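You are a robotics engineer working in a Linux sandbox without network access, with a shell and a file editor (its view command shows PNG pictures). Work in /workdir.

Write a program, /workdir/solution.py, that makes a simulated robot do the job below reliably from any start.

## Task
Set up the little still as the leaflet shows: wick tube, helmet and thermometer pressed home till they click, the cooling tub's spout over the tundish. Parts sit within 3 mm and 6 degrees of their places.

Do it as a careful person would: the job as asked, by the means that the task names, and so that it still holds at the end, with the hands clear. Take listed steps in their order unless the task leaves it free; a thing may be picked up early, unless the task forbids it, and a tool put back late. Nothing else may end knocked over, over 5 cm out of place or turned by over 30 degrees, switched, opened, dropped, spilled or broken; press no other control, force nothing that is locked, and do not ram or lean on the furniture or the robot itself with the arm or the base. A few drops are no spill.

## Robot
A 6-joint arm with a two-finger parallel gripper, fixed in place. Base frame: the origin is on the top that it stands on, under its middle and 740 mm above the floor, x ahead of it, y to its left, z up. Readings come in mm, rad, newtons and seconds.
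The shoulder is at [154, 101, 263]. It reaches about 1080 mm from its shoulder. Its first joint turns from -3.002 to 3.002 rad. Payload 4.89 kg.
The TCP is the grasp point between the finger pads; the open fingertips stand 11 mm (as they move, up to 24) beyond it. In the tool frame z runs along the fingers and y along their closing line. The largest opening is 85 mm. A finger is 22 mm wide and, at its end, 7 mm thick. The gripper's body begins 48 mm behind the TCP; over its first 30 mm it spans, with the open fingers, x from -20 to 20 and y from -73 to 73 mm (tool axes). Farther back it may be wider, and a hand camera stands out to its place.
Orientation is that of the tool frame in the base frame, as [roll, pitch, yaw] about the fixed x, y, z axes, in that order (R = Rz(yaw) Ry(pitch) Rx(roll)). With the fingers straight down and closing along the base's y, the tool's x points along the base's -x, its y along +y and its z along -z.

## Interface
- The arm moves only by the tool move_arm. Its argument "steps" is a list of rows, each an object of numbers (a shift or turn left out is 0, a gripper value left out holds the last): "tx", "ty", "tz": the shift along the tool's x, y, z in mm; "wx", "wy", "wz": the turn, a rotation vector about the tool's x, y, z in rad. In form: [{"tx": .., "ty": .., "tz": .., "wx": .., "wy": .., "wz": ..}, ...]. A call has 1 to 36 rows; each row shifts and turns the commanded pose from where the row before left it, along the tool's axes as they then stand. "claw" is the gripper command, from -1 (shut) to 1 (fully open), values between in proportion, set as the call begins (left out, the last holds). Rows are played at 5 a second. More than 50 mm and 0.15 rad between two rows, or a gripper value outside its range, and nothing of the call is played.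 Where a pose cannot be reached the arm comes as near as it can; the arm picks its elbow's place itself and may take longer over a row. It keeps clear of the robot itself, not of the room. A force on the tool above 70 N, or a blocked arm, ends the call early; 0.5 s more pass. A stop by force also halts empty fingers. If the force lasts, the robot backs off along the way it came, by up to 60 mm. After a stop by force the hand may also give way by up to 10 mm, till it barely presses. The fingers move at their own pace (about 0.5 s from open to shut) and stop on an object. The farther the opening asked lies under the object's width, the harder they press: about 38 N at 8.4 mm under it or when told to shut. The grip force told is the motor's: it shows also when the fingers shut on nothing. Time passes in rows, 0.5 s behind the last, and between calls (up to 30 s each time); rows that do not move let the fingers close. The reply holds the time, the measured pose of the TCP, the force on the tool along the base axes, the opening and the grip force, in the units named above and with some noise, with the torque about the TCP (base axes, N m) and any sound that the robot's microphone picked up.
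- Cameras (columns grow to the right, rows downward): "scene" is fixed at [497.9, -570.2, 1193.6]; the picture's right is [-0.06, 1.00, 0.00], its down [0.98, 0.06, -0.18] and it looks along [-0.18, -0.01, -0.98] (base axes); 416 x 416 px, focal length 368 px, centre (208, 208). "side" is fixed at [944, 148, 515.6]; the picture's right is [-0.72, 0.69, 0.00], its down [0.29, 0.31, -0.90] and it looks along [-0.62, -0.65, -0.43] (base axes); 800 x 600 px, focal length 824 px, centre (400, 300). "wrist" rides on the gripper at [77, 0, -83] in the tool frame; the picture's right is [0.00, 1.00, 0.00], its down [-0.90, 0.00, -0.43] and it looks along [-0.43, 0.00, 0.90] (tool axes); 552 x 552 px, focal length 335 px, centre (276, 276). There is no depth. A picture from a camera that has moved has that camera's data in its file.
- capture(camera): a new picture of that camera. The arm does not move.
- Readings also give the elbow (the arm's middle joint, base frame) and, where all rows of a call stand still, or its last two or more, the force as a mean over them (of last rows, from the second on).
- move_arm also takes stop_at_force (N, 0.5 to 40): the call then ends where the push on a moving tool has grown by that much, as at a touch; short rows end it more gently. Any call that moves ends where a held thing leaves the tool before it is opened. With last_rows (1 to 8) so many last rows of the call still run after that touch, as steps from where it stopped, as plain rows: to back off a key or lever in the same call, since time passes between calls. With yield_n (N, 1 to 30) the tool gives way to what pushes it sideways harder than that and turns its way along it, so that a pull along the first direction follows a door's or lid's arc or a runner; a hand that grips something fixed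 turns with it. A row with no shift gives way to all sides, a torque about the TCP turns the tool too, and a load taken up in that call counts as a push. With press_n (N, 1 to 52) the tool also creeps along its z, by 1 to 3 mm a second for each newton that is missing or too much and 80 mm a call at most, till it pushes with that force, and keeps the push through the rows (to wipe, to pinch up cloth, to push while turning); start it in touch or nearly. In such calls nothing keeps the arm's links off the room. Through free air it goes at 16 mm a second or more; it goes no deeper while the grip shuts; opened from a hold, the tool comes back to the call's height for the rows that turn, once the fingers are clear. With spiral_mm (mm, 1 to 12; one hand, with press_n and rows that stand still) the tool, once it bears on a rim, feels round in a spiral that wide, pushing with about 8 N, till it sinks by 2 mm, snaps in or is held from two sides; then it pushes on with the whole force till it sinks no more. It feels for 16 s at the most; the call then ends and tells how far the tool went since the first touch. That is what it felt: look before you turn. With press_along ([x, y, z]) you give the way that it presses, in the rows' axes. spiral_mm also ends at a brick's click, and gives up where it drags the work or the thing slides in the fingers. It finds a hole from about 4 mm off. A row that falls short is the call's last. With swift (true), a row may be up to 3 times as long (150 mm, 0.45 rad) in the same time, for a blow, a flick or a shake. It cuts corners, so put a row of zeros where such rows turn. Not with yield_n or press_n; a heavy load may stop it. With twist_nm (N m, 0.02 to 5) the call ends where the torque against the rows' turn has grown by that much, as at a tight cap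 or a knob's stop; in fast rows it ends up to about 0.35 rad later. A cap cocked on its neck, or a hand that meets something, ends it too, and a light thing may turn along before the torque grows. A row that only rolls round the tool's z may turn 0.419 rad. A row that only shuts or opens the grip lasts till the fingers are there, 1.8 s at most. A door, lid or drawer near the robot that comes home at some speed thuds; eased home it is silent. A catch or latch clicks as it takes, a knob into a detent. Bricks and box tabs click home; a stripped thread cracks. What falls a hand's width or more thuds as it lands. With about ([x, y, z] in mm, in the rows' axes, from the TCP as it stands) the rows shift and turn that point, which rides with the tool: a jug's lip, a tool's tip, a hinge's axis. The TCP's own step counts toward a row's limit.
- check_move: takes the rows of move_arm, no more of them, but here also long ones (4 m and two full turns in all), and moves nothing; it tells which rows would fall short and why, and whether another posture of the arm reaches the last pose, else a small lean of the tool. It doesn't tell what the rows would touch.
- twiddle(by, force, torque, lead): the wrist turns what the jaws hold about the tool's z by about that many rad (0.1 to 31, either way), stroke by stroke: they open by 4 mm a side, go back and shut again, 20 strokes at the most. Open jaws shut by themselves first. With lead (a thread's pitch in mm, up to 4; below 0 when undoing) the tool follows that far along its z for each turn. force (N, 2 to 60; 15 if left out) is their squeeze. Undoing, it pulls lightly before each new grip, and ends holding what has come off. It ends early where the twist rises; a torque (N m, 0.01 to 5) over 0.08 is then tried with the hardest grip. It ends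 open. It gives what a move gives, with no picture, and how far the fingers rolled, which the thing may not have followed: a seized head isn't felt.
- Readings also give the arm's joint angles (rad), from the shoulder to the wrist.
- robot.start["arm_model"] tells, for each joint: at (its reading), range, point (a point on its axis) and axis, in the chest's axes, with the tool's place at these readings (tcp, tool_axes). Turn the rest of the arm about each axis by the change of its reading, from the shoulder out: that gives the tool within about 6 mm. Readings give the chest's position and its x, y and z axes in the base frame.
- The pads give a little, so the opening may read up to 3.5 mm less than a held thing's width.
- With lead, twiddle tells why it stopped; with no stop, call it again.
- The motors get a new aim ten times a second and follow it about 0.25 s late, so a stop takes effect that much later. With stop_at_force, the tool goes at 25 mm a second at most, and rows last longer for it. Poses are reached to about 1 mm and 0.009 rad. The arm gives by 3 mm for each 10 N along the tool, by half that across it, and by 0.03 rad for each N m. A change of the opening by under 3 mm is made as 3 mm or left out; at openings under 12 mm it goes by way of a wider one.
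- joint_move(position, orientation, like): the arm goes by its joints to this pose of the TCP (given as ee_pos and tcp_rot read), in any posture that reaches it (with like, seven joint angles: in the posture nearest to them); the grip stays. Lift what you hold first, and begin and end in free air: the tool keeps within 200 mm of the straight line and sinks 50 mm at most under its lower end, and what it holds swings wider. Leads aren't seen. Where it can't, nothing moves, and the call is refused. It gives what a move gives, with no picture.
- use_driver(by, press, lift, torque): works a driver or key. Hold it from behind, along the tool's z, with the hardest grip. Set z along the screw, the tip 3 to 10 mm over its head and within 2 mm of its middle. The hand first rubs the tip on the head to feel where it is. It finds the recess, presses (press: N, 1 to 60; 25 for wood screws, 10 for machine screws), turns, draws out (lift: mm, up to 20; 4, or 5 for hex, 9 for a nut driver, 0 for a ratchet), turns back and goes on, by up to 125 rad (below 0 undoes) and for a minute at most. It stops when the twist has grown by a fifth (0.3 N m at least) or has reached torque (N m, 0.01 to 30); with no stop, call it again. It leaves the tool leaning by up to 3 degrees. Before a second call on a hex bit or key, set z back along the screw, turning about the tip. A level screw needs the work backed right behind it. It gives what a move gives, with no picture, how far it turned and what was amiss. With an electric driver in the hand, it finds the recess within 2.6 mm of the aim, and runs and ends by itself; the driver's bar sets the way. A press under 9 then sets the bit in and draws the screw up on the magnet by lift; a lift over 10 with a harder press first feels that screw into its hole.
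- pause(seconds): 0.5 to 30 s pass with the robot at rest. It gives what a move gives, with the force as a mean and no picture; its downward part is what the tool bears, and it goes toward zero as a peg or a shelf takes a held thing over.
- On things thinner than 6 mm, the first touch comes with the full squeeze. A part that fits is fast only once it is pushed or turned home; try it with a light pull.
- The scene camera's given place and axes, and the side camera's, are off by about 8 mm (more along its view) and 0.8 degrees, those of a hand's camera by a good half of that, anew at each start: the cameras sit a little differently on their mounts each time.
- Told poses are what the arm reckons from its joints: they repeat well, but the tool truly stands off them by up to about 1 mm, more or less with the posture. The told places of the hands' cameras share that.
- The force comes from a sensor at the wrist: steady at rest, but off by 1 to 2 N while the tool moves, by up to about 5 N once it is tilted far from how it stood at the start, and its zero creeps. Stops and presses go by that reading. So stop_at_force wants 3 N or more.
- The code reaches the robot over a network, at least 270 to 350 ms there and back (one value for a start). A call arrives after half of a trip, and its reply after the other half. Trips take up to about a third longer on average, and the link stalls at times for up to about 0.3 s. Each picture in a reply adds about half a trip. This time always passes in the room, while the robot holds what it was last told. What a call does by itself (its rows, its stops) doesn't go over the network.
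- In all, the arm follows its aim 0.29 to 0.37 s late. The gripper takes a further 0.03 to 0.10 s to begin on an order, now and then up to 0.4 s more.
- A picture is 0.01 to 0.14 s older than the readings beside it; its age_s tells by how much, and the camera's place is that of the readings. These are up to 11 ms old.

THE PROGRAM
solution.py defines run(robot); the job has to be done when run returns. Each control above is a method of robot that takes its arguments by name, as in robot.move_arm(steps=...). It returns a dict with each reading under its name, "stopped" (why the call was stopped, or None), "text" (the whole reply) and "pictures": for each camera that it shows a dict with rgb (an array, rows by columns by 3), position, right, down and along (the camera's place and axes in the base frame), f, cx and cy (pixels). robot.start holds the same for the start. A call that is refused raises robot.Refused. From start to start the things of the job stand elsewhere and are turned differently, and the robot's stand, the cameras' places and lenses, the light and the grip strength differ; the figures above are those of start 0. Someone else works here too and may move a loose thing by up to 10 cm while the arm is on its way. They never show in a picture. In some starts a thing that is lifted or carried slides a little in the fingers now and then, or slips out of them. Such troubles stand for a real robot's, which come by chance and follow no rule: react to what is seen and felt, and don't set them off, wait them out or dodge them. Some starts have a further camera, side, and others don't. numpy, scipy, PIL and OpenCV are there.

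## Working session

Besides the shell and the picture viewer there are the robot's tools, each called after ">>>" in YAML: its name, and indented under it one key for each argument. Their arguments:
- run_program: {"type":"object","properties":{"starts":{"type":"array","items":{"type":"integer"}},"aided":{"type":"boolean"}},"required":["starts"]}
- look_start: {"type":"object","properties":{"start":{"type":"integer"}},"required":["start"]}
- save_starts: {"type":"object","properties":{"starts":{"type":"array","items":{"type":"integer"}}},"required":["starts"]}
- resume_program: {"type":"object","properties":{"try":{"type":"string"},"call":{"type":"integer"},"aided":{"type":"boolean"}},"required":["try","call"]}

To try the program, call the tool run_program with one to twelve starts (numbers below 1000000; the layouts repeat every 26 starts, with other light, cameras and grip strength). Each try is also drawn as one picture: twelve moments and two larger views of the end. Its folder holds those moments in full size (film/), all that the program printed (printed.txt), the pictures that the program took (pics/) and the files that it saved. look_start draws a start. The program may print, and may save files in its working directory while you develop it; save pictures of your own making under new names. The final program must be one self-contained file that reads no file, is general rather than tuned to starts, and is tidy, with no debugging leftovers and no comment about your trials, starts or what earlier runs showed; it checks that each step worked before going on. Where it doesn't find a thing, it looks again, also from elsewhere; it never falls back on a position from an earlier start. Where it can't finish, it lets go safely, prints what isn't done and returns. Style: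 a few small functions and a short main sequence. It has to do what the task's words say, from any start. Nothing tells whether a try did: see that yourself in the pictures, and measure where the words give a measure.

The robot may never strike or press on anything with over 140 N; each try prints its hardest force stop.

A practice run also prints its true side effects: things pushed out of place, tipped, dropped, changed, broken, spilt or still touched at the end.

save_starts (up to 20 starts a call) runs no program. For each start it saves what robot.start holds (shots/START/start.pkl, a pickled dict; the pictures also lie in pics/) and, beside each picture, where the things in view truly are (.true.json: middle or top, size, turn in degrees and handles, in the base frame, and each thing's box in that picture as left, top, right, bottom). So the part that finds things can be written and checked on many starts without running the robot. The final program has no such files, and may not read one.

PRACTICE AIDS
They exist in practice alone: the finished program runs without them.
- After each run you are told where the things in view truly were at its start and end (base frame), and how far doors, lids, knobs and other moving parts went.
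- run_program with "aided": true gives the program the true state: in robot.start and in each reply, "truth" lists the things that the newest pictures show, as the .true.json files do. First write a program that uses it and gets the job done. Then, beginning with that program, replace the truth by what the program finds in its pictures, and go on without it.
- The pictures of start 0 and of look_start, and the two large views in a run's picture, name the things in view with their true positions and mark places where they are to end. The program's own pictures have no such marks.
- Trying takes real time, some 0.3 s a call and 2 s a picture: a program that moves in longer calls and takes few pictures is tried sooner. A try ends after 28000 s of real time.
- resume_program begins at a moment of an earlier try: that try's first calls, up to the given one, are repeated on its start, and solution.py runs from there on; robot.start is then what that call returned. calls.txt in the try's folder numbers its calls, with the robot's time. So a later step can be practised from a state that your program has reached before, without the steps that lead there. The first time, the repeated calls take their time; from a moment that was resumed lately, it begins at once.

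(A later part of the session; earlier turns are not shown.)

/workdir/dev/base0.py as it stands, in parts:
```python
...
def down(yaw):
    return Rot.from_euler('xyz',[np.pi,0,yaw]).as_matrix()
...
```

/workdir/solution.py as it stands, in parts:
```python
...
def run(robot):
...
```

>>> run_program:
  starts: [12]
  aided: true

```text
start 12: the program ran to its end; ended at 679 s after 388 calls; force stops 0; side effects: none; picture: runs/008_start12/film.png
truly, at the start (base frame, mm): spirit burner middle [338.0, -748.0, 16.0], turned -44.0 degrees; iron trivet middle [252.0, -856.0, 35.0], turned -80.0 degrees; copper boiler middle [461.0, -668.0, 36.0], turned -118.0 degrees; mash sieve middle [158.0, -444.0, 16.0], turned -18.0 degrees; sample flask middle [479.0, -409.0, 22.0], turned -160.0 degrees; enamel tundish middle [170.0, -325.0, 16.0], turned 64.0 degrees; cooling tub middle [425.0, -167.0, 34.0], turned -55.0 degrees; copper worm middle [391.0, -322.0, 42.0], turned -75.0 degrees; swan neck pipe middle [230.0, -201.0, 53.0], turned 90.0 degrees; brass wick tube middle [145.0, -385.0, 10.0], turned -8.0 degrees; copper helmet middle [399.0, -837.0, 35.0], turned -84.0 degrees; still thermometer middle [479.0, -272.0, 12.0], turned 162.0 degrees; leaflet middle [59.0, -749.0, 133.0], turned 94.0 degrees
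truly, at the end (base frame, mm): spirit burner middle [339.0, -748.0, 16.0], turned -39.0 degrees; iron trivet middle [252.0, -855.0, 35.0], turned -80.0 degrees; copper boiler middle [461.0, -668.0, 36.0], turned -113.0 degrees; mash sieve middle [158.0, -444.0, 16.0], turned -15.0 degrees; sample flask middle [480.0, -409.0, 22.0], turned -160.0 degrees; enamel tundish middle [170.0, -324.0, 16.0], turned 63.0 degrees; cooling tub middle [427.0, -168.0, 34.0], turned -50.0 degrees; copper worm middle [391.0, -322.0, 42.0], turned -74.0 degrees; swan neck pipe middle [230.0, -200.0, 53.0], turned 90.0 degrees; brass wick tube middle [144.0, -386.0, 10.0], turned -15.0 degrees; copper helmet middle [400.0, -835.0, 35.0], turned -90.0 degrees; still thermometer middle [478.0, -272.0, 12.0], turned 166.0 degrees
, -0.6] 40.5 0.1 None
 shut 268.8 [398.8, -836.8, 78.0] [-3.136, 0.0, 1.572] [-0.8, 0.0, 0.0] 19.6 45.9 None
 held 274.0 [398.4, -836.4, 219.9] [3.138, -0.002, 1.573] [-0.8, -0.6, -1.3] 19.6 45.5 None
flask 326.6 [478.9, -409.3, 34.1] [-3.141, -0.002, 1.572] [-0.7, -0.8, 0.3] 54.8 0.1 None
 shut 328.1 [478.8, -409.2, 34.1] [-3.141, -0.002, 1.572] [-0.9, -0.5, 0.7] 36.1 46.0 None
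 held 333.4 [479.1, -408.1, 220.1] [-3.141, -0.002, 1.572] [-0.4, -0.9, -1.3] 36.1 45.5 None
tundish 377.7 [170.1, -325.3, 42.1] [-3.142, 0.003, 1.578] [-1.0, 0.0, 0.3] 50.4 0.0 None
 shut 379.9 [170.0, -325.1, 42.1] [-3.142, 0.003, 1.578] [-1.3, -0.2, -0.2] 29.7 46.2 None
 held 385.2 [169.9, -324.5, 219.7] [3.141, 0.004, 1.569] [-0.5, -0.5, -1.2] 29.7 45.8 None
tub 429.4 [439.3, -157.4, 64.4] [-3.14, 0.0, 0.611] [0.3, -0.3, 0.2] 80.1 0.1 None
 shut 431.6 [439.3, -157.4, 64.7] [-3.14, 0.0, 0.611] [-0.3, -0.2, 0.2] 58.1 45.4 None
 held 436.8 [438.5, -157.6, 220.2] [-3.14, 0.0, 0.611] [-0.4, -0.4, -1.4] 58.1 45.7 None
worm 480.8 [390.9, -322.7, 88.0] [-3.14, 0.002, 1.566] [-0.2, 0.0, 0.4] 44.9 0.0 None
 shut 482.3 [390.8, -322.6, 88.2] [-3.138, 0.002, 1.566] [-0.1, 0.1, 1.1] 20.5 46.1 None
 held 487.4 [391.3, -321.6, 219.5] [-3.141, -0.003, 1.574] [-0.9, -0.3, -1.8] 20.5 45.2 None
thermometer 529.0 [479.4, -272.1, 32.7] [3.14, -0.005, 1.571] [-0.1, -0.9, -0.1] 50.4 0.1 None
 shut 530.7 [479.5, -272.0, 32.9] [3.138, 0.0, 1.57] [-0.5, -0.4, -0.5] 27.5 45.8 None
 held 536.1 [479.5, -272.2, 219.8] [3.138, 0.0, 1.57] [-0.9, -0.3, -1.1] 27.5 45.3 None
trivet 580.2 [251.4, -812.1, 80.1] [3.138, -0.005, 3.138] [-0.7, -1.0, 0.3] 29.9 0.1 None
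 shut 581.7 [251.3, -812.1, 80.4] [3.138, -0.003, 3.138] [-1.8, -0.8, 1.6] 12.8 46.0 None
 held 587.2 [252.7, -811.5, 219.7] [3.141, -0.005, -3.137] [-0.8, -0.8, -3.5] 12.8 45.4 None
pipe 635.9 [229.6, -216.2, 85.9] [3.14, -0.002, 1.571] [-0.8, -0.3, 0.2] 29.9 0.1 None
time: 635.9
ee_pos: [229.6, -216.2, 85.9]
tcp_rot: [3.14, -0.002, 1.571]
wrist_force: [-0.8, -0.3, 0.2]
torque: [0.03, -0.11, -0.01]
gripper_width: 29.9
grip_force: 0.1
joint angles: [-1.417, -0.037, 0.0, 2.77, 2.731, 1.569, 0.154]
elbow: [65.1, 15.9, 688.0]
joints allow a turn about the tool's z of: [2.793, -3.142]
chest position: [-0.1, -0.1, 263.1]
chest axes: [[1.0, 0.0, 0.0], [0.0, 1.0, 0.0], [0.0, 0.0, 1.0]]
 shut 637.3 [229.7, -216.1, 86.0] [-3.135, -0.002, 1.571] [0.4, -0.4, 0.0] 8.4 46.3 None
 held 642.2 [230.2, -214.8, 219.7] [3.14, 0.007, 1.571] [-0.8, -0.8, -0.3] 8.4 45.8 None
```

```bash
cd /workdir; cp runs/008_start12/log.pkl dev/geo12.pkl; ls -la dev; cat > dev/show1.py <<'E'
import pickle,cv2,numpy as np,sys
L=pickle.load(open('dev/geo12.pkl','rb'))
names='burner tube boiler sieve helmet flask tundish tub worm thermometer trivet pipe'.split()
def dec(p): return cv2.imdecode(p['rgb'],1)[...,::-1]
for out,idx in (('s0',0),('s1',1),('s2',2)):
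    ims=[]
    for n in names:
        p=[l[2] for l in L if l[0]==n+'_show'][3 if n=='pipe' and idx==0 else idx]
        h={'tube':100,'boiler':220,'trivet':290,'pipe':299,'tub':220,'worm':200,'helmet':180}.get(n,140)
        ims.append(cv2.resize(dec(p)[300-h:300+h,400-h:400+h],(400,400),interpolation=cv2.INTER_AREA if h>200 else cv2.INTER_CUBIC))
    cv2.imwrite(f'view/{out}.png',np.vstack([np.hstack(ims[i:i+4]) for i in (0,4,8)]))
ims=[dec([l[2] for l in L if l[0]==n+'_held'][0])[130:552,65:487] for n in names]
cv2.imwrite(f'view/held.png',np.vstack([np.hstack(ims[i:i+4]) for i in (0,4,8)]))
E
python3 dev/show1.py
```

```text
total 12696
drwxr-xr-x 2 agent agent     4096 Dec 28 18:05 .
drwxr-xr-x 8 agent agent     4096 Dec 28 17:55 ..
-rw-r--r-- 1 agent agent     1414 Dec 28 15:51 base0.py
-rw-r--r-- 1 agent agent 12973065 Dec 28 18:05 geo12.pkl
-rw-r--r-- 1 agent agent      805 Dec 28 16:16 m.py
-rw-r--r-- 1 agent agent      755 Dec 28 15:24 mont.py
-rw-r--r-- 1 agent agent      815 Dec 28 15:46 tab.py
```

View /workdir/view/s0.png

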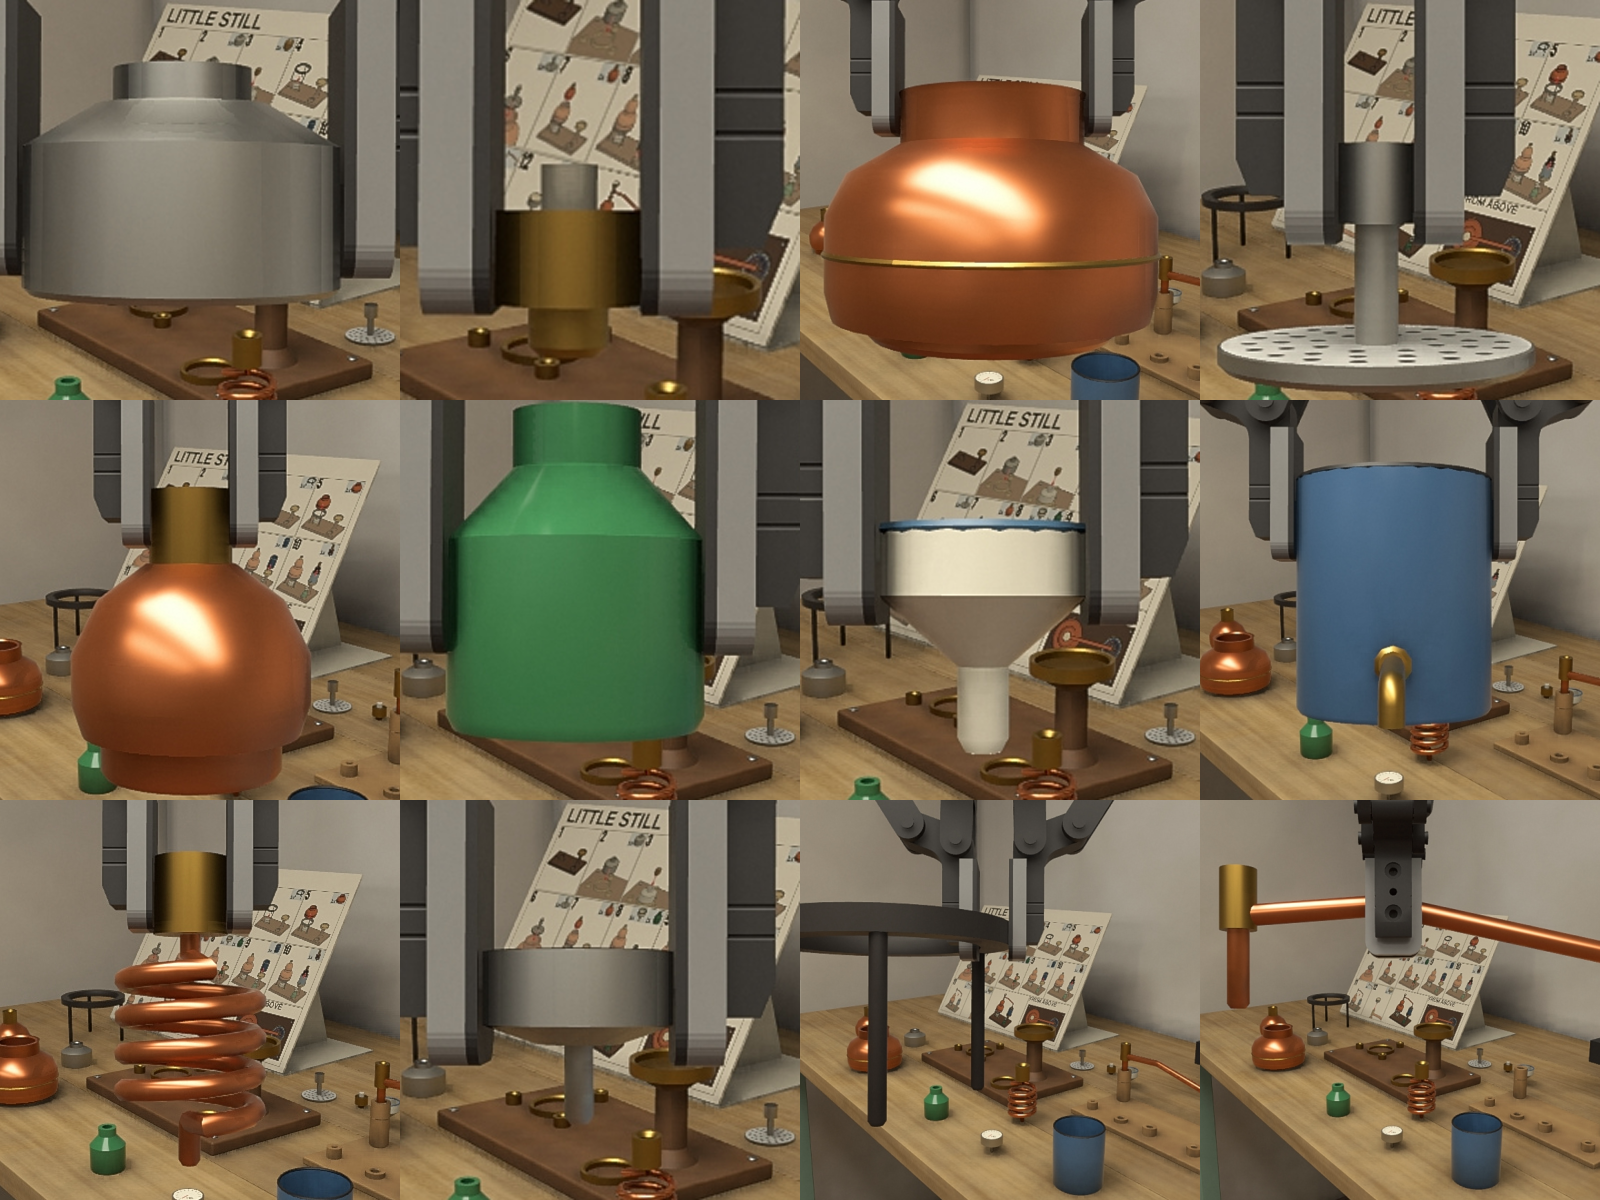

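View /workdir/view/held.png

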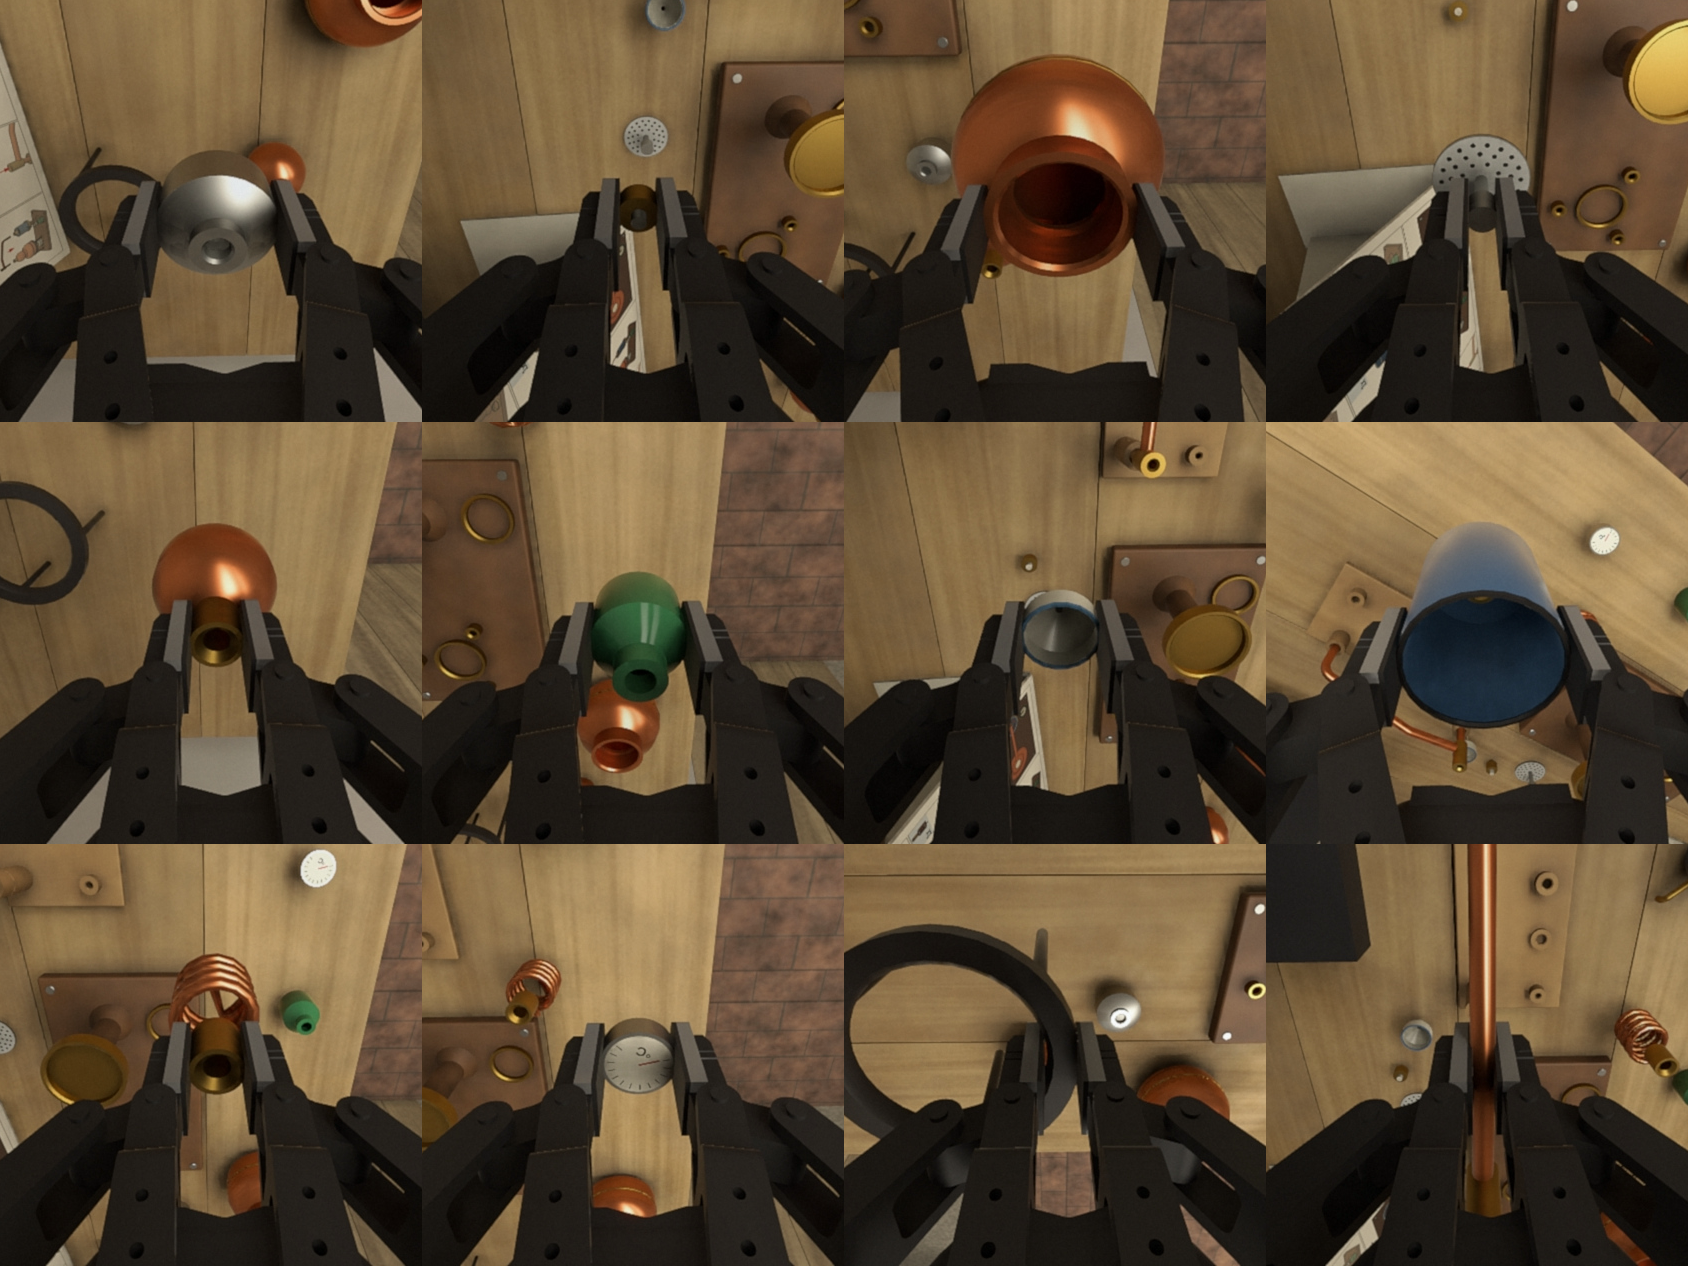

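```bash
cd /workdir
mkdir -p src; cat > src/a_head.py <<'E'
"""Sets up the little still in the leaflet's order.

Every part has a surface model. The wrist camera, calibrated on the base board, fits these
models to edges and colours; grasps and paths are chosen clear of everything that was found.
Lengths are in mm, angles in rad, and poses are 4 x 4 matrices in the robot's base frame.
"""
import itertools
from dataclasses import dataclass

import cv2
import numpy as np
from scipy import ndimage
from scipy.spatial.transform import Rotation

UP = np.array([0.0, 0.0, 1.0])


class Trouble(Exception):
    """A step did not work out."""


# ---------------------------------------------------------------- poses

def frame(at=(0, 0, 0), turn=(0, 0, 0)):
    """The pose at a point, turned by a rotation vector."""
    pose = np.eye(4)
    pose[:3, :3] = cv2.Rodrigues(np.array(turn, float))[0]
    pose[:3, 3] = at
    return pose


def spin(angle):
    return frame(turn=(0, 0, angle))


def pitch(angle):
    return frame(turn=(0, angle, 0))


def apply(pose, points):
    return np.asarray(points) @ pose[:3, :3].T + pose[:3, 3]


def inverse(pose):
    return np.linalg.inv(pose)


def unit(vectors):
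    return vectors / (np.linalg.norm(vectors, axis=-1, keepdims=True) + 1e-12)


def turn_between(a, b):
    """The rotation vector from pose a to pose b, in a's axes."""
    return Rotation.from_matrix(a[:3, :3].T @ b[:3, :3]).as_rotvec()


def tilt_of(pose):
    return np.arccos(np.clip(pose[2, 2], -1, 1))


def heading(vector):
    return np.arctan2(vector[1], vector[0])


def wrap(angle, period=2 * np.pi):
    return (angle + period / 2) % period - period / 2


def spread(weights, count):
    """Indices of `count` samples, evenly spread by weight."""
    total = np.cumsum(weights)
    return np.searchsorted(total, (np.arange(count) + 0.5) / count * total[-1])


E
cat > src/b_model.py <<'E'
# ---------------------------------------------------------------- surface models

WOOD, BROWN, COPPER, BRASS, PALE, GREEN, BLUE, DARK = range(8)


def resample(path, step):
    """Points along a polyline, its corners kept, and the leg that each gap belongs to."""
    path = np.array(path, float)
    counts = np.ceil(np.linalg.norm(np.diff(path, axis=0), axis=1) / step).astype(int)
    points = [np.linspace(a, b, n, endpoint=False) for a, b, n in zip(path, path[1:], counts)]
    return np.vstack(points + [path[-1:]]), np.repeat(np.arange(len(counts)), counts)


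def lathe(profile, paint, at=(0, 0, 0), step=0.8):
    """A (radius, height) profile turned round z; `paint` is one colour, or one for each leg."""
    points, legs = resample(profile, step)
    angle = np.linspace(0, 2 * np.pi, max(24, int(2 * np.pi * points[:, 0].max() / step)) + 1)
    radius, height = points[:, :1], points[:, 1:]
    grid = np.dstack([radius * np.cos(angle), radius * np.sin(angle), height + 0 * angle])
    return grid + at, np.broadcast_to(paint, len(profile) - 1)[legs]


def tube(path, radius, paint, across=(0, 1, 0)):
    """A round tube along a path that never runs in the direction `across`."""
    points, _ = resample(path, 0.8)
    along = unit(np.gradient(points, axis=0))
    u = unit(np.cross(along, across))
    angle = np.linspace(0, 2 * np.pi, 25)[:, None]
    ring = u[:, None] * np.cos(angle) + np.cross(along, u)[:, None] * np.sin(angle)
    return points[:, None] + radius * ring, np.full(len(points) - 1, paint)


def slab(length, width, height, paint, pose=np.eye(4), step=3.0):
    """A box that stands on the xy plane of `pose`."""
    corners = np.array([(1, 1), (-1, 1), (-1, -1), (1, -1), (1, 1)]) * (length / 2, width / 2)
    outline, _ = resample(corners, step)
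    half = max(length, width) / 2
    rows, _ = resample([(half, 0), (half, height), (0, height)], step)
    grid = np.array([np.c_[outline * r / half, np.full(len(outline), z)] for r, z in rows])
    return apply(pose, grid), np.full(len(rows) - 1, paint)


def facets(grid, paint):
    """The faces of a closed grid, and its edges with the normals on either side."""
    cross = np.cross(grid[:-1, 1:] - grid[1:, :-1], grid[1:, 1:] - grid[:-1, :-1])
    normal = unit(cross)
    paint = np.broadcast_to(paint[:, None], normal.shape[:2])
    centre = (grid[:-1, 1:] + grid[1:, :-1] + grid[1:, 1:] + grid[:-1, :-1]) / 4
    faces = np.dstack([centre, normal, np.linalg.norm(cross, axis=2) / 2, paint])
    rings = np.dstack([grid[1:-1, :-1], grid[1:-1, 1:], normal[:-1], normal[1:], paint[:-1] != paint[1:]])
    ribs = np.dstack([grid[:-1, :-1], grid[1:, :-1], normal, np.roll(normal, 1, axis=1), 0 * paint])
    return faces.reshape(-1, 8), np.vstack([rings.reshape(-1, 13), ribs.reshape(-1, 13)])


class Shape:
    """A rigid surface: tells its outline and colours as seen from a point, and what it hides."""

    def __init__(self, *pieces):
        faces, edges = (np.vstack(group) for group in zip(*(facets(*piece) for piece in pieces)))
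        self.read_faces(faces)
        self.read_edges(edges)

    def read_faces(self, faces):
        points = faces[:, :3]
        self.low = points.min(0) - 2
        self.solid = np.zeros((points.max(0) - self.low + 3).astype(int), bool)
        self.solid[tuple((points - self.low).astype(int).T)] = True
        self.middle = (points.min(0) + points.max(0)) / 2
        self.reach = np.linalg.norm(points - self.middle, axis=1).max()
        cell = np.clip(self.reach / 16, 1.5, 10)
        self.cloud = points[np.unique((points // cell) @ (1e6, 1e3, 1), return_index=True)[1]]
        shuffled = faces[np.random.default_rng(0).permutation(len(faces))]
        self.faces = shuffled[spread(shuffled[:, 6], 400)]

    def read_edges(self, edges):
        bend = np.sum(edges[:, 6:9] * edges[:, 9:12], axis=1)
        keep = (bend < 1 - 1e-6) | (edges[:, 12] > 0)
        edges, bend = edges[keep], bend[keep]
        self.at = (edges[:, :3] + edges[:, 3:6]) / 2
        self.run = edges[:, 3:6] - edges[:, :3]
        self.sides = np.stack([edges[:, 6:9], edges[:, 9:12]])
        self.planes = np.sum(self.sides * self.at, axis=2)
        self.crease = (bend < 0.85) | (edges[:, 12] > 0)

    def hides(self, points, eye):
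        """Which points lie behind this surface, all in the shape's own frame."""
        rays = unit(eye - points)
        nearest = np.sum((self.middle - points) * rays, axis=1)
        steps = nearest[:, None] + np.arange(-self.reach, self.reach, 0.7)
        cells = (points[:, None] - self.low + rays[:, None] * steps[..., None]).astype(int)
        flat = np.ravel_multi_index(cells.transpose(2, 0, 1), self.solid.shape, mode="clip")
        return (self.solid.ravel()[flat] & (steps > 0.5)).any(axis=1)

    def outline(self, eye, count):
        """Points and directions along the rims and limbs that show."""
        front = self.sides @ eye > self.planes
        drawn = np.flatnonzero((front[0] != front[1]) | (self.crease & front[0]))
        drawn = drawn[spread(np.linalg.norm(self.run[drawn], axis=1), count)]
        lifted = self.at[drawn] + 1.5 * unit(self.sides[0, drawn] + self.sides[1, drawn])
        drawn = drawn[~self.hides(lifted, eye)]
        return self.at[drawn], unit(self.run[drawn])

    def patches(self, eye, count):
        """Points and paints on the faces that show."""
        faces = self.faces[:count]
        facing = np.sum(faces[:, 3:6] * unit(eye - faces[:, :3]), axis=1)
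        faces = faces[facing > 0.3]
        faces = faces[~self.hides(faces[:, :3] + 1.5 * faces[:, 3:6], eye)]
        return faces[:, :3], faces[:, 7].astype(int)


E
cat > dev/rect.py <<'E'
# rectify side views onto the plane through the held part's axis, with a mm grid
import pickle,cv2,numpy as np,sys
exec(open('src/a_head.py').read())
L=pickle.load(open('dev/geo12.pkl','rb'))
def dec(p): return cv2.imdecode(p['rgb'],1)[...,::-1]
def tool(r):
    T=np.eye(4); T[:3,:3]=Rotation.from_euler('xyz',r['tcp_rot']).as_matrix(); T[:3,3]=r['ee_pos']; return T
ims=[]
for n,idx in (('tub',3),('pipe',3),('worm',3),('boiler',2),('helmet',2),('tub',1),('trivet',1),('worm',2),('boiler',1)):
    p=[l[2] for l in L if l[0]==n+'_show'][idx]
    ims.append(cv2.resize(dec(p),None,fx=.75,fy=.75,interpolation=cv2.INTER_AREA))
cv2.imwrite('view/s1.png',np.vstack([np.hstack(ims[i:i+3]) for i in (0,3,6)]))
E
python3 dev/rect.py
```

```text
(no output)
```

View /workdir/view/s1.png

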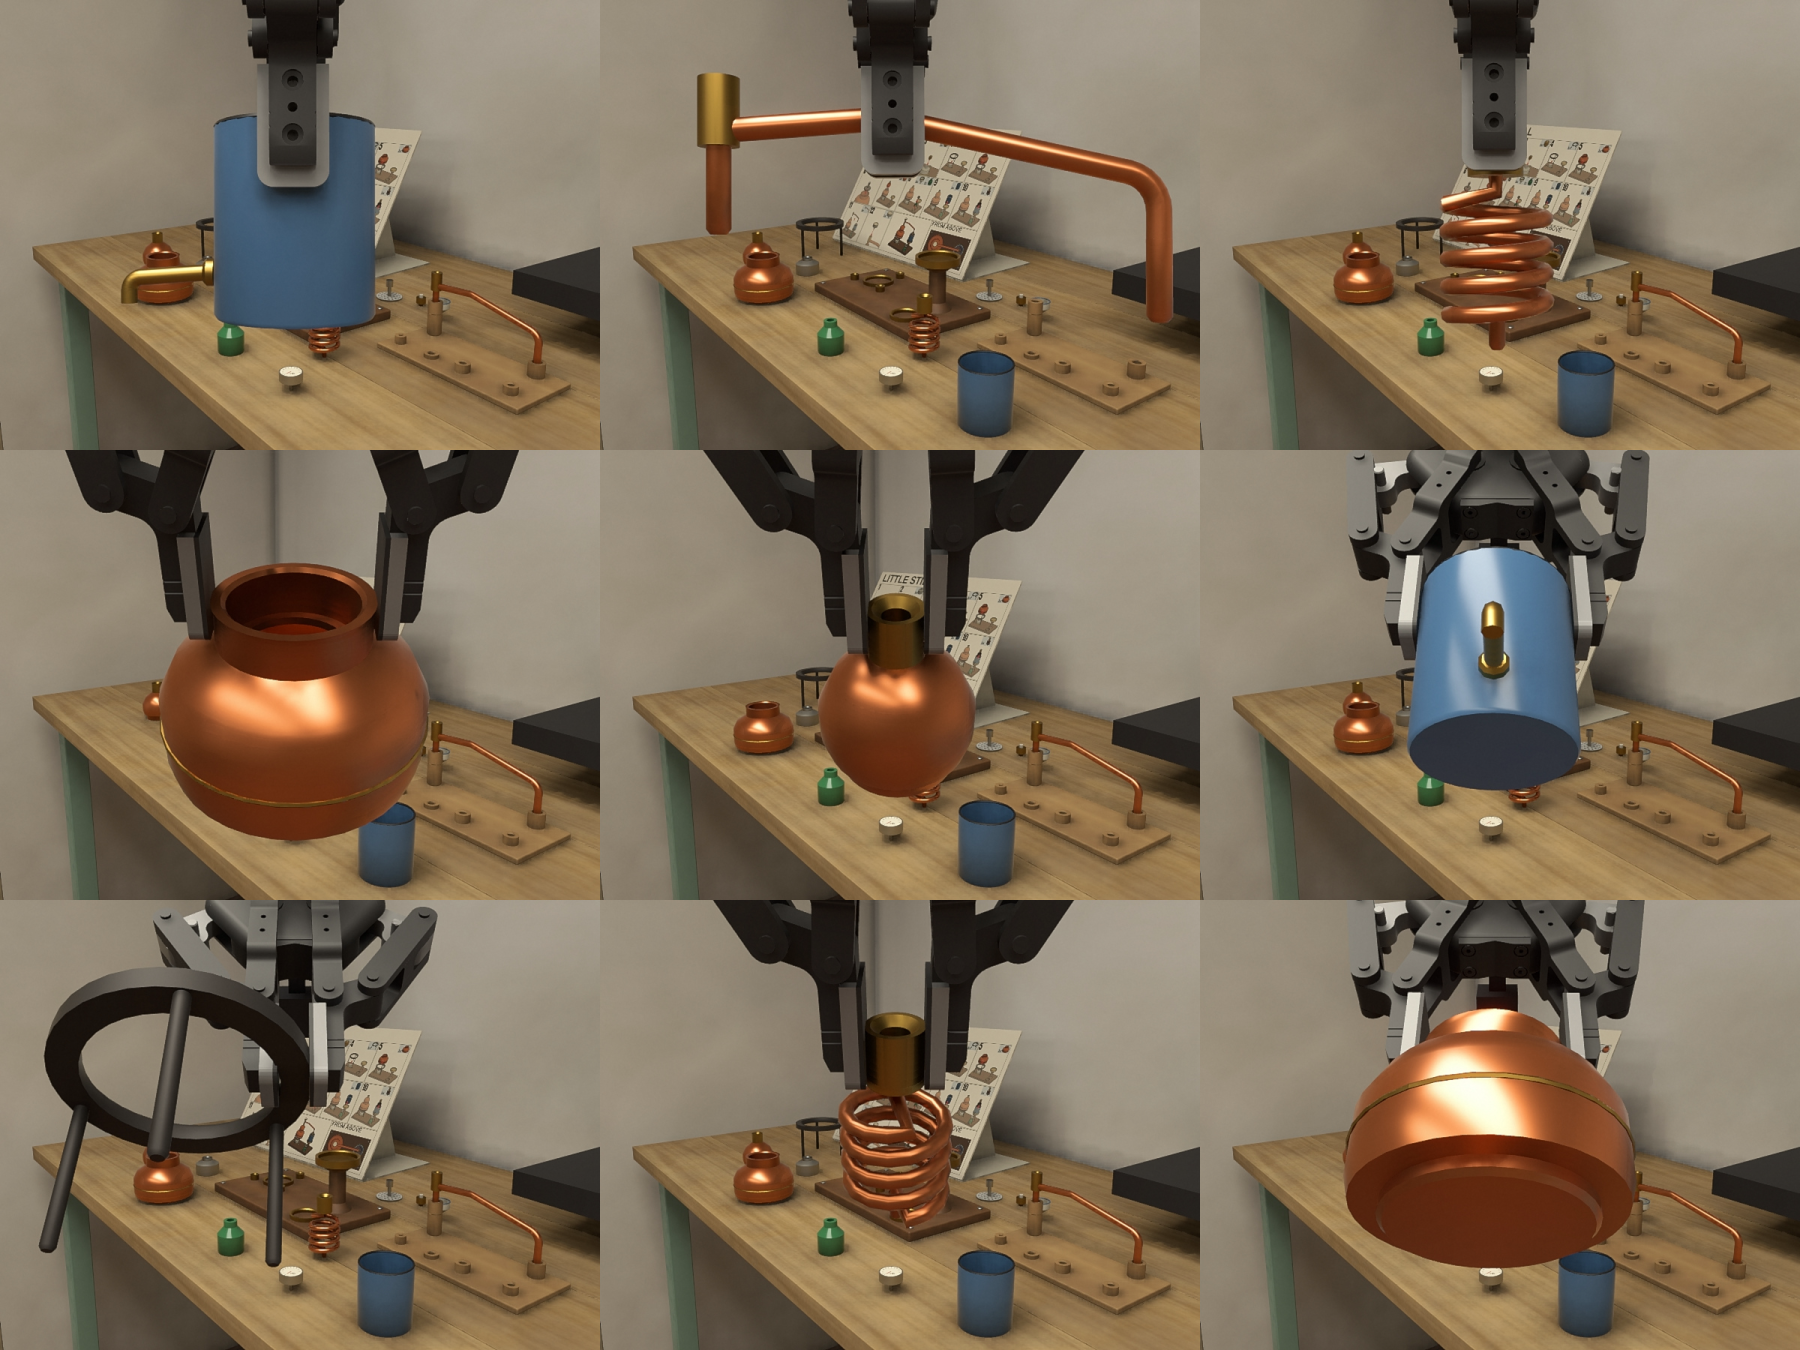

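```bash
cd /workdir; cat > src/d_view.py <<'E'
# ---------------------------------------------------------------- pictures

def sample(image, pixels):
    """Bilinear samples of an image at (..., 2) pixel places; 0 outside of it."""
    places = pixels.reshape(-1, pixels.shape[-2], 2).astype(np.float32)
    values = cv2.remap(image, places, None, cv2.INTER_LINEAR)
    return values.reshape(pixels.shape[:-1] + image.shape[2:])


def edge_field(rgb):
    """Edge strength, 0 to 1 whatever the contrast, as a vector at twice the edge's angle."""
    lab = cv2.cvtColor(rgb.astype(np.float32) / 255, cv2.COLOR_RGB2Lab)
    lab = np.dstack([cv2.GaussianBlur(lab[..., 0], (0, 0), 0.6), 1.3 * cv2.GaussianBlur(lab[..., 1:], (0, 0), 0.9)])
    gx, gy = (cv2.Scharr(lab, -1, dx, 1 - dx) / 32 for dx in (1, 0))
    field = np.dstack([(gx * gx - gy * gy).sum(2), 2 * (gx * gy).sum(2)])
    size = np.sqrt(np.hypot(field[..., 0], field[..., 1]))
    local = cv2.GaussianBlur(cv2.dilate(size, np.ones((3, 3))), (0, 0), 1.5)
    return field / (local[..., None] ** 2 + 1.5 ** 2)


class View:
    """One picture, with its camera's pose and the maps that models are matched against."""

    def __init__(self, picture, mount=None, opening=None):
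        self.rgb, self.focal = picture["rgb"], picture["f"]
        self.centre = np.array([picture["cx"], picture["cy"]]) - 0.5
        self.told = frame(picture["position"])
        self.told[:3, :3] = Rotation.from_matrix(np.transpose([picture[k] for k in ("right", "down", "along")])).as_matrix()
        self.mount = np.eye(4) if mount is None else mount
        self.edges = edge_field(self.rgb)
        self.free = np.ones(self.rgb.shape[:2], np.float32)

    @property
    def pose(self):
        return self.told @ self.mount

    def pixels(self, points):
        """Where points in the camera's own frame show."""
        return self.focal * points[..., :2] / np.maximum(points[..., 2:], 1) + self.centre

    def project(self, points):
        return self.pixels(apply(inverse(self.pose), points))

    def scale(self, point):
        """Pixels to the mm at a point."""
        return self.focal / np.linalg.norm(point - self.pose[:3, 3])

    def open_to(self, points, others):
        """Which points show in this picture, past the gripper and the other things."""
        seen = sample(self.free, self.project(points)[None])[0] > 0.99
        for other in others:
            back = inverse(other.pose)
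            local, eye = apply(back, points), apply(back, self.pose[:3, 3])
            miss = np.linalg.norm(np.cross(other.shape.middle - local, unit(eye - local)), axis=1)
            near = seen & (miss < other.shape.reach)
            if near.any():
                seen[near] = ~other.shape.hides(local[near] + 1.5 * unit(eye - local[near]), eye)
        return seen

    def outline(self, shape, pose, others, count):
        """A placed shape's outline points that show, their normals in the picture, and their share."""
        points, runs = shape.outline(apply(inverse(pose), self.pose[:3, 3]), count)
        points, runs = apply(pose, points), runs @ pose[:3, :3].T
        seen = self.open_to(points, others) if len(points) else []
        points, runs = points[seen], runs[seen]
        along = unit(self.project(points + 0.1 * runs) - self.project(points))
        return points, along[:, ::-1] * (1, -1), np.mean(seen) if len(points) else 0.0


def edge_match(field, pixels, normals):
    """How well the edges at these pixels run across the normals, -1 to 1."""
    doubled = np.c_[normals[:, 0] ** 2 - normals[:, 1] ** 2, 2 * normals[:, 0] * normals[:, 1]]
    return np.sum(sample(field, pixels) * doubled, axis=-1)


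def edge_targets(view, points, normals, span):
    """For each outline point, the best edge within `span` pixels across it, and its strength."""
    offsets = np.linspace(-1.5, 1.5, 25) * span
    pixels = view.project(points)
    match = edge_match(view.edges, pixels + offsets[:, None, None] * normals, normals)
    peaks = (match[1:-1] >= match[:-2]) & (match[1:-1] >= match[2:])
    merit = peaks * match[1:-1] * np.exp(-0.5 * (offsets[1:-1, None] / span) ** 2)
    best, each = merit.argmax(0), np.arange(len(points))
    before, top, after = (match[best + k, each] for k in range(3))
    shift = np.clip(0.5 * (after - before) / (2 * top - before - after + 1e-6), -0.5, 0.5)
    offset = offsets[best + 1] + shift * (offsets[1] - offsets[0])
    return pixels + offset[:, None] * normals, np.clip(merit.max(0), 0, 0.7)


def robust_step(misses, weights, size, softness, damping):
    """The parameters that minimise `misses(parameters)`, outliers weighted down."""
    base = misses(np.zeros(size))
    slope = np.transpose([(misses(0.01 * row) - base) / 0.01 for row in np.eye(size)])
    step = np.zeros(size)
    for _ in range(4):
        pull = slope.T * weights / (1 + ((base + slope @ step) / softness) ** 2)
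        step = -np.linalg.solve(pull @ slope + np.diag(damping * np.ones(size)), pull @ base)
    return step


def nudged(pose, twist, about):
    """A pose shifted by twist[:3] and turned by twist[3:] (base axes) about a point."""
    return frame(about + twist[:3], twist[3:]) @ frame(-about) @ pose


def fit(shape, pose, views, freedoms, others=(), spans=(4, 3, 2, 1.5, 1, 1), count=300):
    """Moves a shape onto the pictures' edges; `freedoms` are the twists that it may follow."""
    for span in spans:
        about, pairs = apply(pose, shape.middle), []
        for view in views:
            points, normals, _ = view.outline(shape, pose, others, count)
            if len(points) > 8:
                pairs.append((view, points, normals, *edge_targets(view, points, normals, span)))
        if not pairs:
            break

        def misses(step):
            move = nudged(np.eye(4), step @ freedoms, about)
            return np.concatenate([np.sum((view.project(apply(move, points)) - targets) * normals, axis=1)
                                   for view, points, normals, targets, _ in pairs])

        weights = np.concatenate([pair[4] for pair in pairs])
        pose = nudged(pose, robust_step(misses, weights, len(freedoms), span / 2, 0.3) @ freedoms, about)
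    return pose


E
cat > src/c_parts.py <<'E'
# ---------------------------------------------------------------- the still's parts

def ring(inner, outer, low, high, paint, at=(0, 0, 0), chamfer=1.2):
    profile = [(outer, low), (outer, high), (inner + chamfer, high), (inner, high - chamfer), (inner, low)]
    return lathe(profile, paint, at)


def round_about(radius, start=0.0):
    return [(radius * np.cos(a), radius * np.sin(a), 0) for a in start + np.arange(3) * 2 * np.pi / 3]


def burner_shape():
    return Shape(lathe([(0, 0), (21, 0), (22, 1), (22, 20), (9.6, 26), (9.6, 31), (5.5, 31), (4.3, 29.8),
                        (4.3, 24), (0, 24)], PALE))


def wick_shape():
    return Shape(lathe([(0, 0), (3, 0), (4, 1), (4, 4.7), (8, 4.7), (8, 14.5), (2.9, 14.5), (2.9, 19.3), (0, 19.3)],
                       [BRASS] * 6 + [PALE] * 2, step=0.5))


def trivet_shape():
    legs = [lathe([(0, 0), (2, 0), (3, 1), (3, 62)], DARK, at) for at in round_about(44, np.pi / 2)]
    return Shape(lathe([(37, 62), (50, 62), (50, 70), (39, 70), (37, 68), (37, 62)], DARK), *legs)


def boiler_shape():
    return Shape(lathe([(0, 0), (34, 0), (36, 2), (36, 6), (45.5, 6), (49, 16), (49, 23.4), (49.6, 24), (49, 24.6), (48.5, 36),
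                        (42, 48), (28, 57), (28, 72), (24.5, 72), (23, 70.5), (23, 58), (20, 58), (20, 40), (0, 20)], COPPER))


def sieve_shape():
    return Shape(lathe([(0, 0), (22, 0), (22, 2), (3, 2), (3, 19), (6, 19), (6, 31), (0, 31)], PALE))


def helmet_shape():
    return Shape(lathe([(0, 0), (21, 0), (22.4, 1.5), (22.4, 8), (25, 8), (28.8, 16), (29.5, 24), (27.5, 34), (21, 44.5),
                        (10, 52), (10, 70), (8, 70), (5, 67), (5, 52), (0, 52)], [COPPER] * 9 + [BRASS] * 5))


def flask_shape():
    return Shape(lathe([(0, 0), (16.5, 0), (18, 1.5), (18, 26), (9, 36), (9, 44), (5, 44), (5, 30), (0, 30)], GREEN))


def tundish_shape():
    return Shape(lathe([(0, 0), (2.7, 0), (3.7, 1.5), (3.7, 11.5), (15, 21), (15, 31), (13.4, 31), (13.4, 22), (2, 12.5), (0, 12.5)],
                       PALE, step=0.6))


def tub_shape():
    body = lathe([(0, 0), (28, 0), (29, 1), (29, 68), (27, 68), (27, 3), (0, 3)], [BLUE] * 3 + [DARK] + [BLUE] * 2)
    return Shape(body, tube([(29, 0, 18), (55, 0, 17), (58.5, 0, 15.5), (60, 0, 12), (60, 0, 7.5)], 3.2, BRASS))


def worm_shape():
    turns = np.linspace(0, 4, 65)
    helix = np.c_[18 * np.cos(2 * np.pi * turns), 18 * np.sin(2 * np.pi * turns), 12 + 10.2 * turns]
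    collar = lathe([(0, 64), (10.2, 64), (10.2, 84), (8.2, 84), (5, 81), (5, 66), (0, 66)], BRASS)
    return Shape(collar, tube(helix, 3, COPPER, UP), lathe([(0, 0), (2, 0), (3, 1), (3, 12), (0, 13)], COPPER),
                 tube([helix[-1], (0, 0, 58), (0, 0, 64)], 3, COPPER))


def pipe_shape():
    head = lathe([(0, 31.5), (3.5, 31.5), (4.5, 32.5), (4.5, 63), (7.5, 63), (7.5, 89), (4, 89), (2.4, 87.5), (2.4, 78), (0, 78)],
                 [COPPER] * 3 + [BRASS] * 6)
    bend = [(6, 0, 69.5), (66.5, 0, 73), (153, 0, 54), (159.5, 0, 50), (162, 0, 42), (162, 0, 0)]
    return Shape(head, tube(bend, 4.4, COPPER))


def thermometer_shape():
    return Shape(lathe([(0, 0), (1.4, 0), (2, 0.8), (2, 11), (14, 13), (14, 24), (13, 24), (0, 24)], PALE, step=0.6))


E
cat > dev/lib.py <<'E'
import pickle,sys,glob,time,json
for _f in sorted(glob.glob('/workdir/src/*.py')): exec(compile(open(_f).read(),_f,'exec'))
def dec(p):
    p=dict(p)
    if p['rgb'].ndim<3: p['rgb']=cv2.imdecode(p['rgb'],1)
    return p
def toolof(r):
    T=np.eye(4); T[:3,:3]=Rotation.from_euler('xyz',r['tcp_rot']).as_matrix(); T[:3,3]=r['ee_pos']; return T
def crop(view,items,size=400,pad=1.15,centre=None,h=None,others=()):
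    """items: [(shape,pose)]"""
    sh,po=items[0]
    c=view.project(apply(po,sh.middle)) if centre is None else np.array(centre,float)
    if h is None: h=max(12,sh.reach*view.scale(apply(po,sh.middle))*pad)
    k=size/2/h
    M=np.array([[k,0,size/2-k*c[0]],[0,k,size/2-k*c[1]]])
    im=np.ascontiguousarray(cv2.warpAffine(view.rgb,M,(size,size),flags=cv2.INTER_CUBIC)[...,::-1])
    for sh,po in items:
        pts,_,_=view.outline(sh,po,others,int(300+sh.reach*4))
        for u in (view.project(pts)-c)*k+size/2: cv2.circle(im,tuple(np.round(u).astype(int)),1,(255,255,0),-1 if size>300 else 0) if size>300 else cv2.line(im,tuple(np.round(u).astype(int)),tuple(np.round(u).astype(int)),(255,255,0))
    return im
def sheet(name,ims,cols):
    ims=list(ims)
    while len(ims)%cols: ims.append(ims[0]*0)
    cv2.imwrite(f'/workdir/view/{name}.png',np.vstack([np.hstack(ims[i:i+cols]) for i in range(0,len(ims),cols)]))
def label(im,t): cv2.putText(im,t,(3,14),0,0.45,(0,0,0),3); cv2.putText(im,t,(3,14),0,0.45,(0,255,255),1); return im
E
cat > dev/geo1.py <<'E'
exec(open('/workdir/dev/lib.py').read())
L=pickle.load(open('dev/geo12.pkl','rb'))
T={t['name'].split()[-1]:t for t in json.load(open('shots/12/pics/000_scene.true.json'))['things']}
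F6=np.diag([1,1,1,.03,.03,.03])
mount=np.eye(4)
def truepose(n):
    t=T[n]; y=np.radians(t['yaw']); P=frame([*t['centre'][:2],t['foot_top_z'][0]])@spin(y)
    if n=='tub': P=P@frame([0,17,0])@spin(-np.pi/2)
    if n=='pipe': P=P@frame([-79.5,0,0])
    return P
S={n:globals()[(n if n!='tube' else 'wick')+'_shape']() for n in 'burner tube boiler sieve helmet flask tundish tub worm thermometer trivet pipe'.split()}
held={n:inverse(toolof([l[3] for l in L if l[0]==n+'_grip'][0]))@truepose(n) for n in S}
V={n:[(View(dec(l[2]),mount),toolof(l[3])) for l in L if l[0]==n+'_show'] for n in S}
# side camera offset from the flask / burner
for n in ('boiler','flask'):
    v,t=V[n][2]; P0=t@held[n]; P=fit(S[n],P0,[v],F6[:3],spans=(40,30,20,15,10,6,4,2,1))
    d=P[:3,3]-P0[:3,3]; print(n,d); mount[:3,3]-=v.told[:3,:3].T@d
if __name__=='__main__':
  ims=[]
  for n in S:
    for i in ((3,2) if n in('tub','pipe','worm') else (0,2) if n!='trivet' else (0,1)):
        v,t=V[n][i]; P0=t@held[n]
        P=fit(S[n],P0,[v],F6[:3],spans=(8,6,4)); P=fit(S[n],P,[v],F6,spans=(6,4,3,2,2,1.5,1.5))
        print(n,i,(inverse(P0)@P)[:3,3].round(1),np.degrees(turn_between(P0,P)).round(1))
        ims.append(label(crop(v,[(S[n],P)],size=470,pad=.95),n))
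  sheet('g1',ims[:12],4); sheet('g2',ims[12:],4)
E
time python3 dev/geo1.py
```

```text
boiler [4.65877295 2.28421799 0.24701243]
flask [1.45591253 0.95080934 0.2586958 ]
burner 0 [-0.8  0.8  0.7] [0.7 1.  1.3]
burner 2 [ 0.4  1.1 -0.1] [ 0.2 -0.2  0.2]
tube 0 [-0.7  6.8 -2.5] [-1.1 -1.5 -4.1]
tube 2 [ 0.5 -8.3  3.8] [-5.2 -1.9  0.5]
boiler 0 [ 0.8  0.8 -0.2] [ 0.1 -0.9  0.2]
boiler 2 [-1.7  0.3 -0.8] [0.3 0.2 0.1]
sieve 0 [-1.6  3.   1.2] [ 0.5  0.5 -0.1]
sieve 2 [-1.3  2.3 -1. ] [1.5 0.9 1.3]
helmet 0 [-2.7  0.2 -2.5] [-0.5 -0.9  0.6]
helmet 2 [-3.4  0.9 -1.9] [0.5 3.9 1.4]
flask 0 [0.1 0.2 0.3] [-0.1 -0.4  1.7]
flask 2 [-0.1  0.5  0. ] [0.6 0.2 0.7]
tundish 0 [11.4  5.9  0.1] [0.  4.7 2.7]
tundish 2 [ 3.2  1.1 -1.3] [ 0.   0.8 -0.5]
tub 3 [-0.7 -1.7  0.1] [-0.6 -0.3 -4.7]
tub 2 [-0.8  1.2  0.5] [ 0.2  0.7 -0.5]
worm 3 [-3.3 -8.8  0.1] [ -0.1  -0.1 -17.8]
worm 2 [-3.2  1.7 -1.7] [ 0.3  0.5 -2.8]
thermometer 0 [-0.3 -2.5  0.3] [ 3.4  3.3 -3.4]
thermometer 2 [ 1.4 -4.2 -2.5] [ 2.7 -2.2 -2.5]
trivet 0 [-1.5 -1.4 -0.5] [0.7 0.1 0. ]
trivet 1 [-1.4  0.2 -1.3] [-0.1 -0.3 -0.2]
pipe 3 [0.4 6.4 1.4] [ 1.2  0.4 -1.2]
pipe 2 [ 4.1  0.  -0.9] [-0.1 -0.7 -0.1]
real	0m5.687s
user	0m5.347s
sys	0m0.692s
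```

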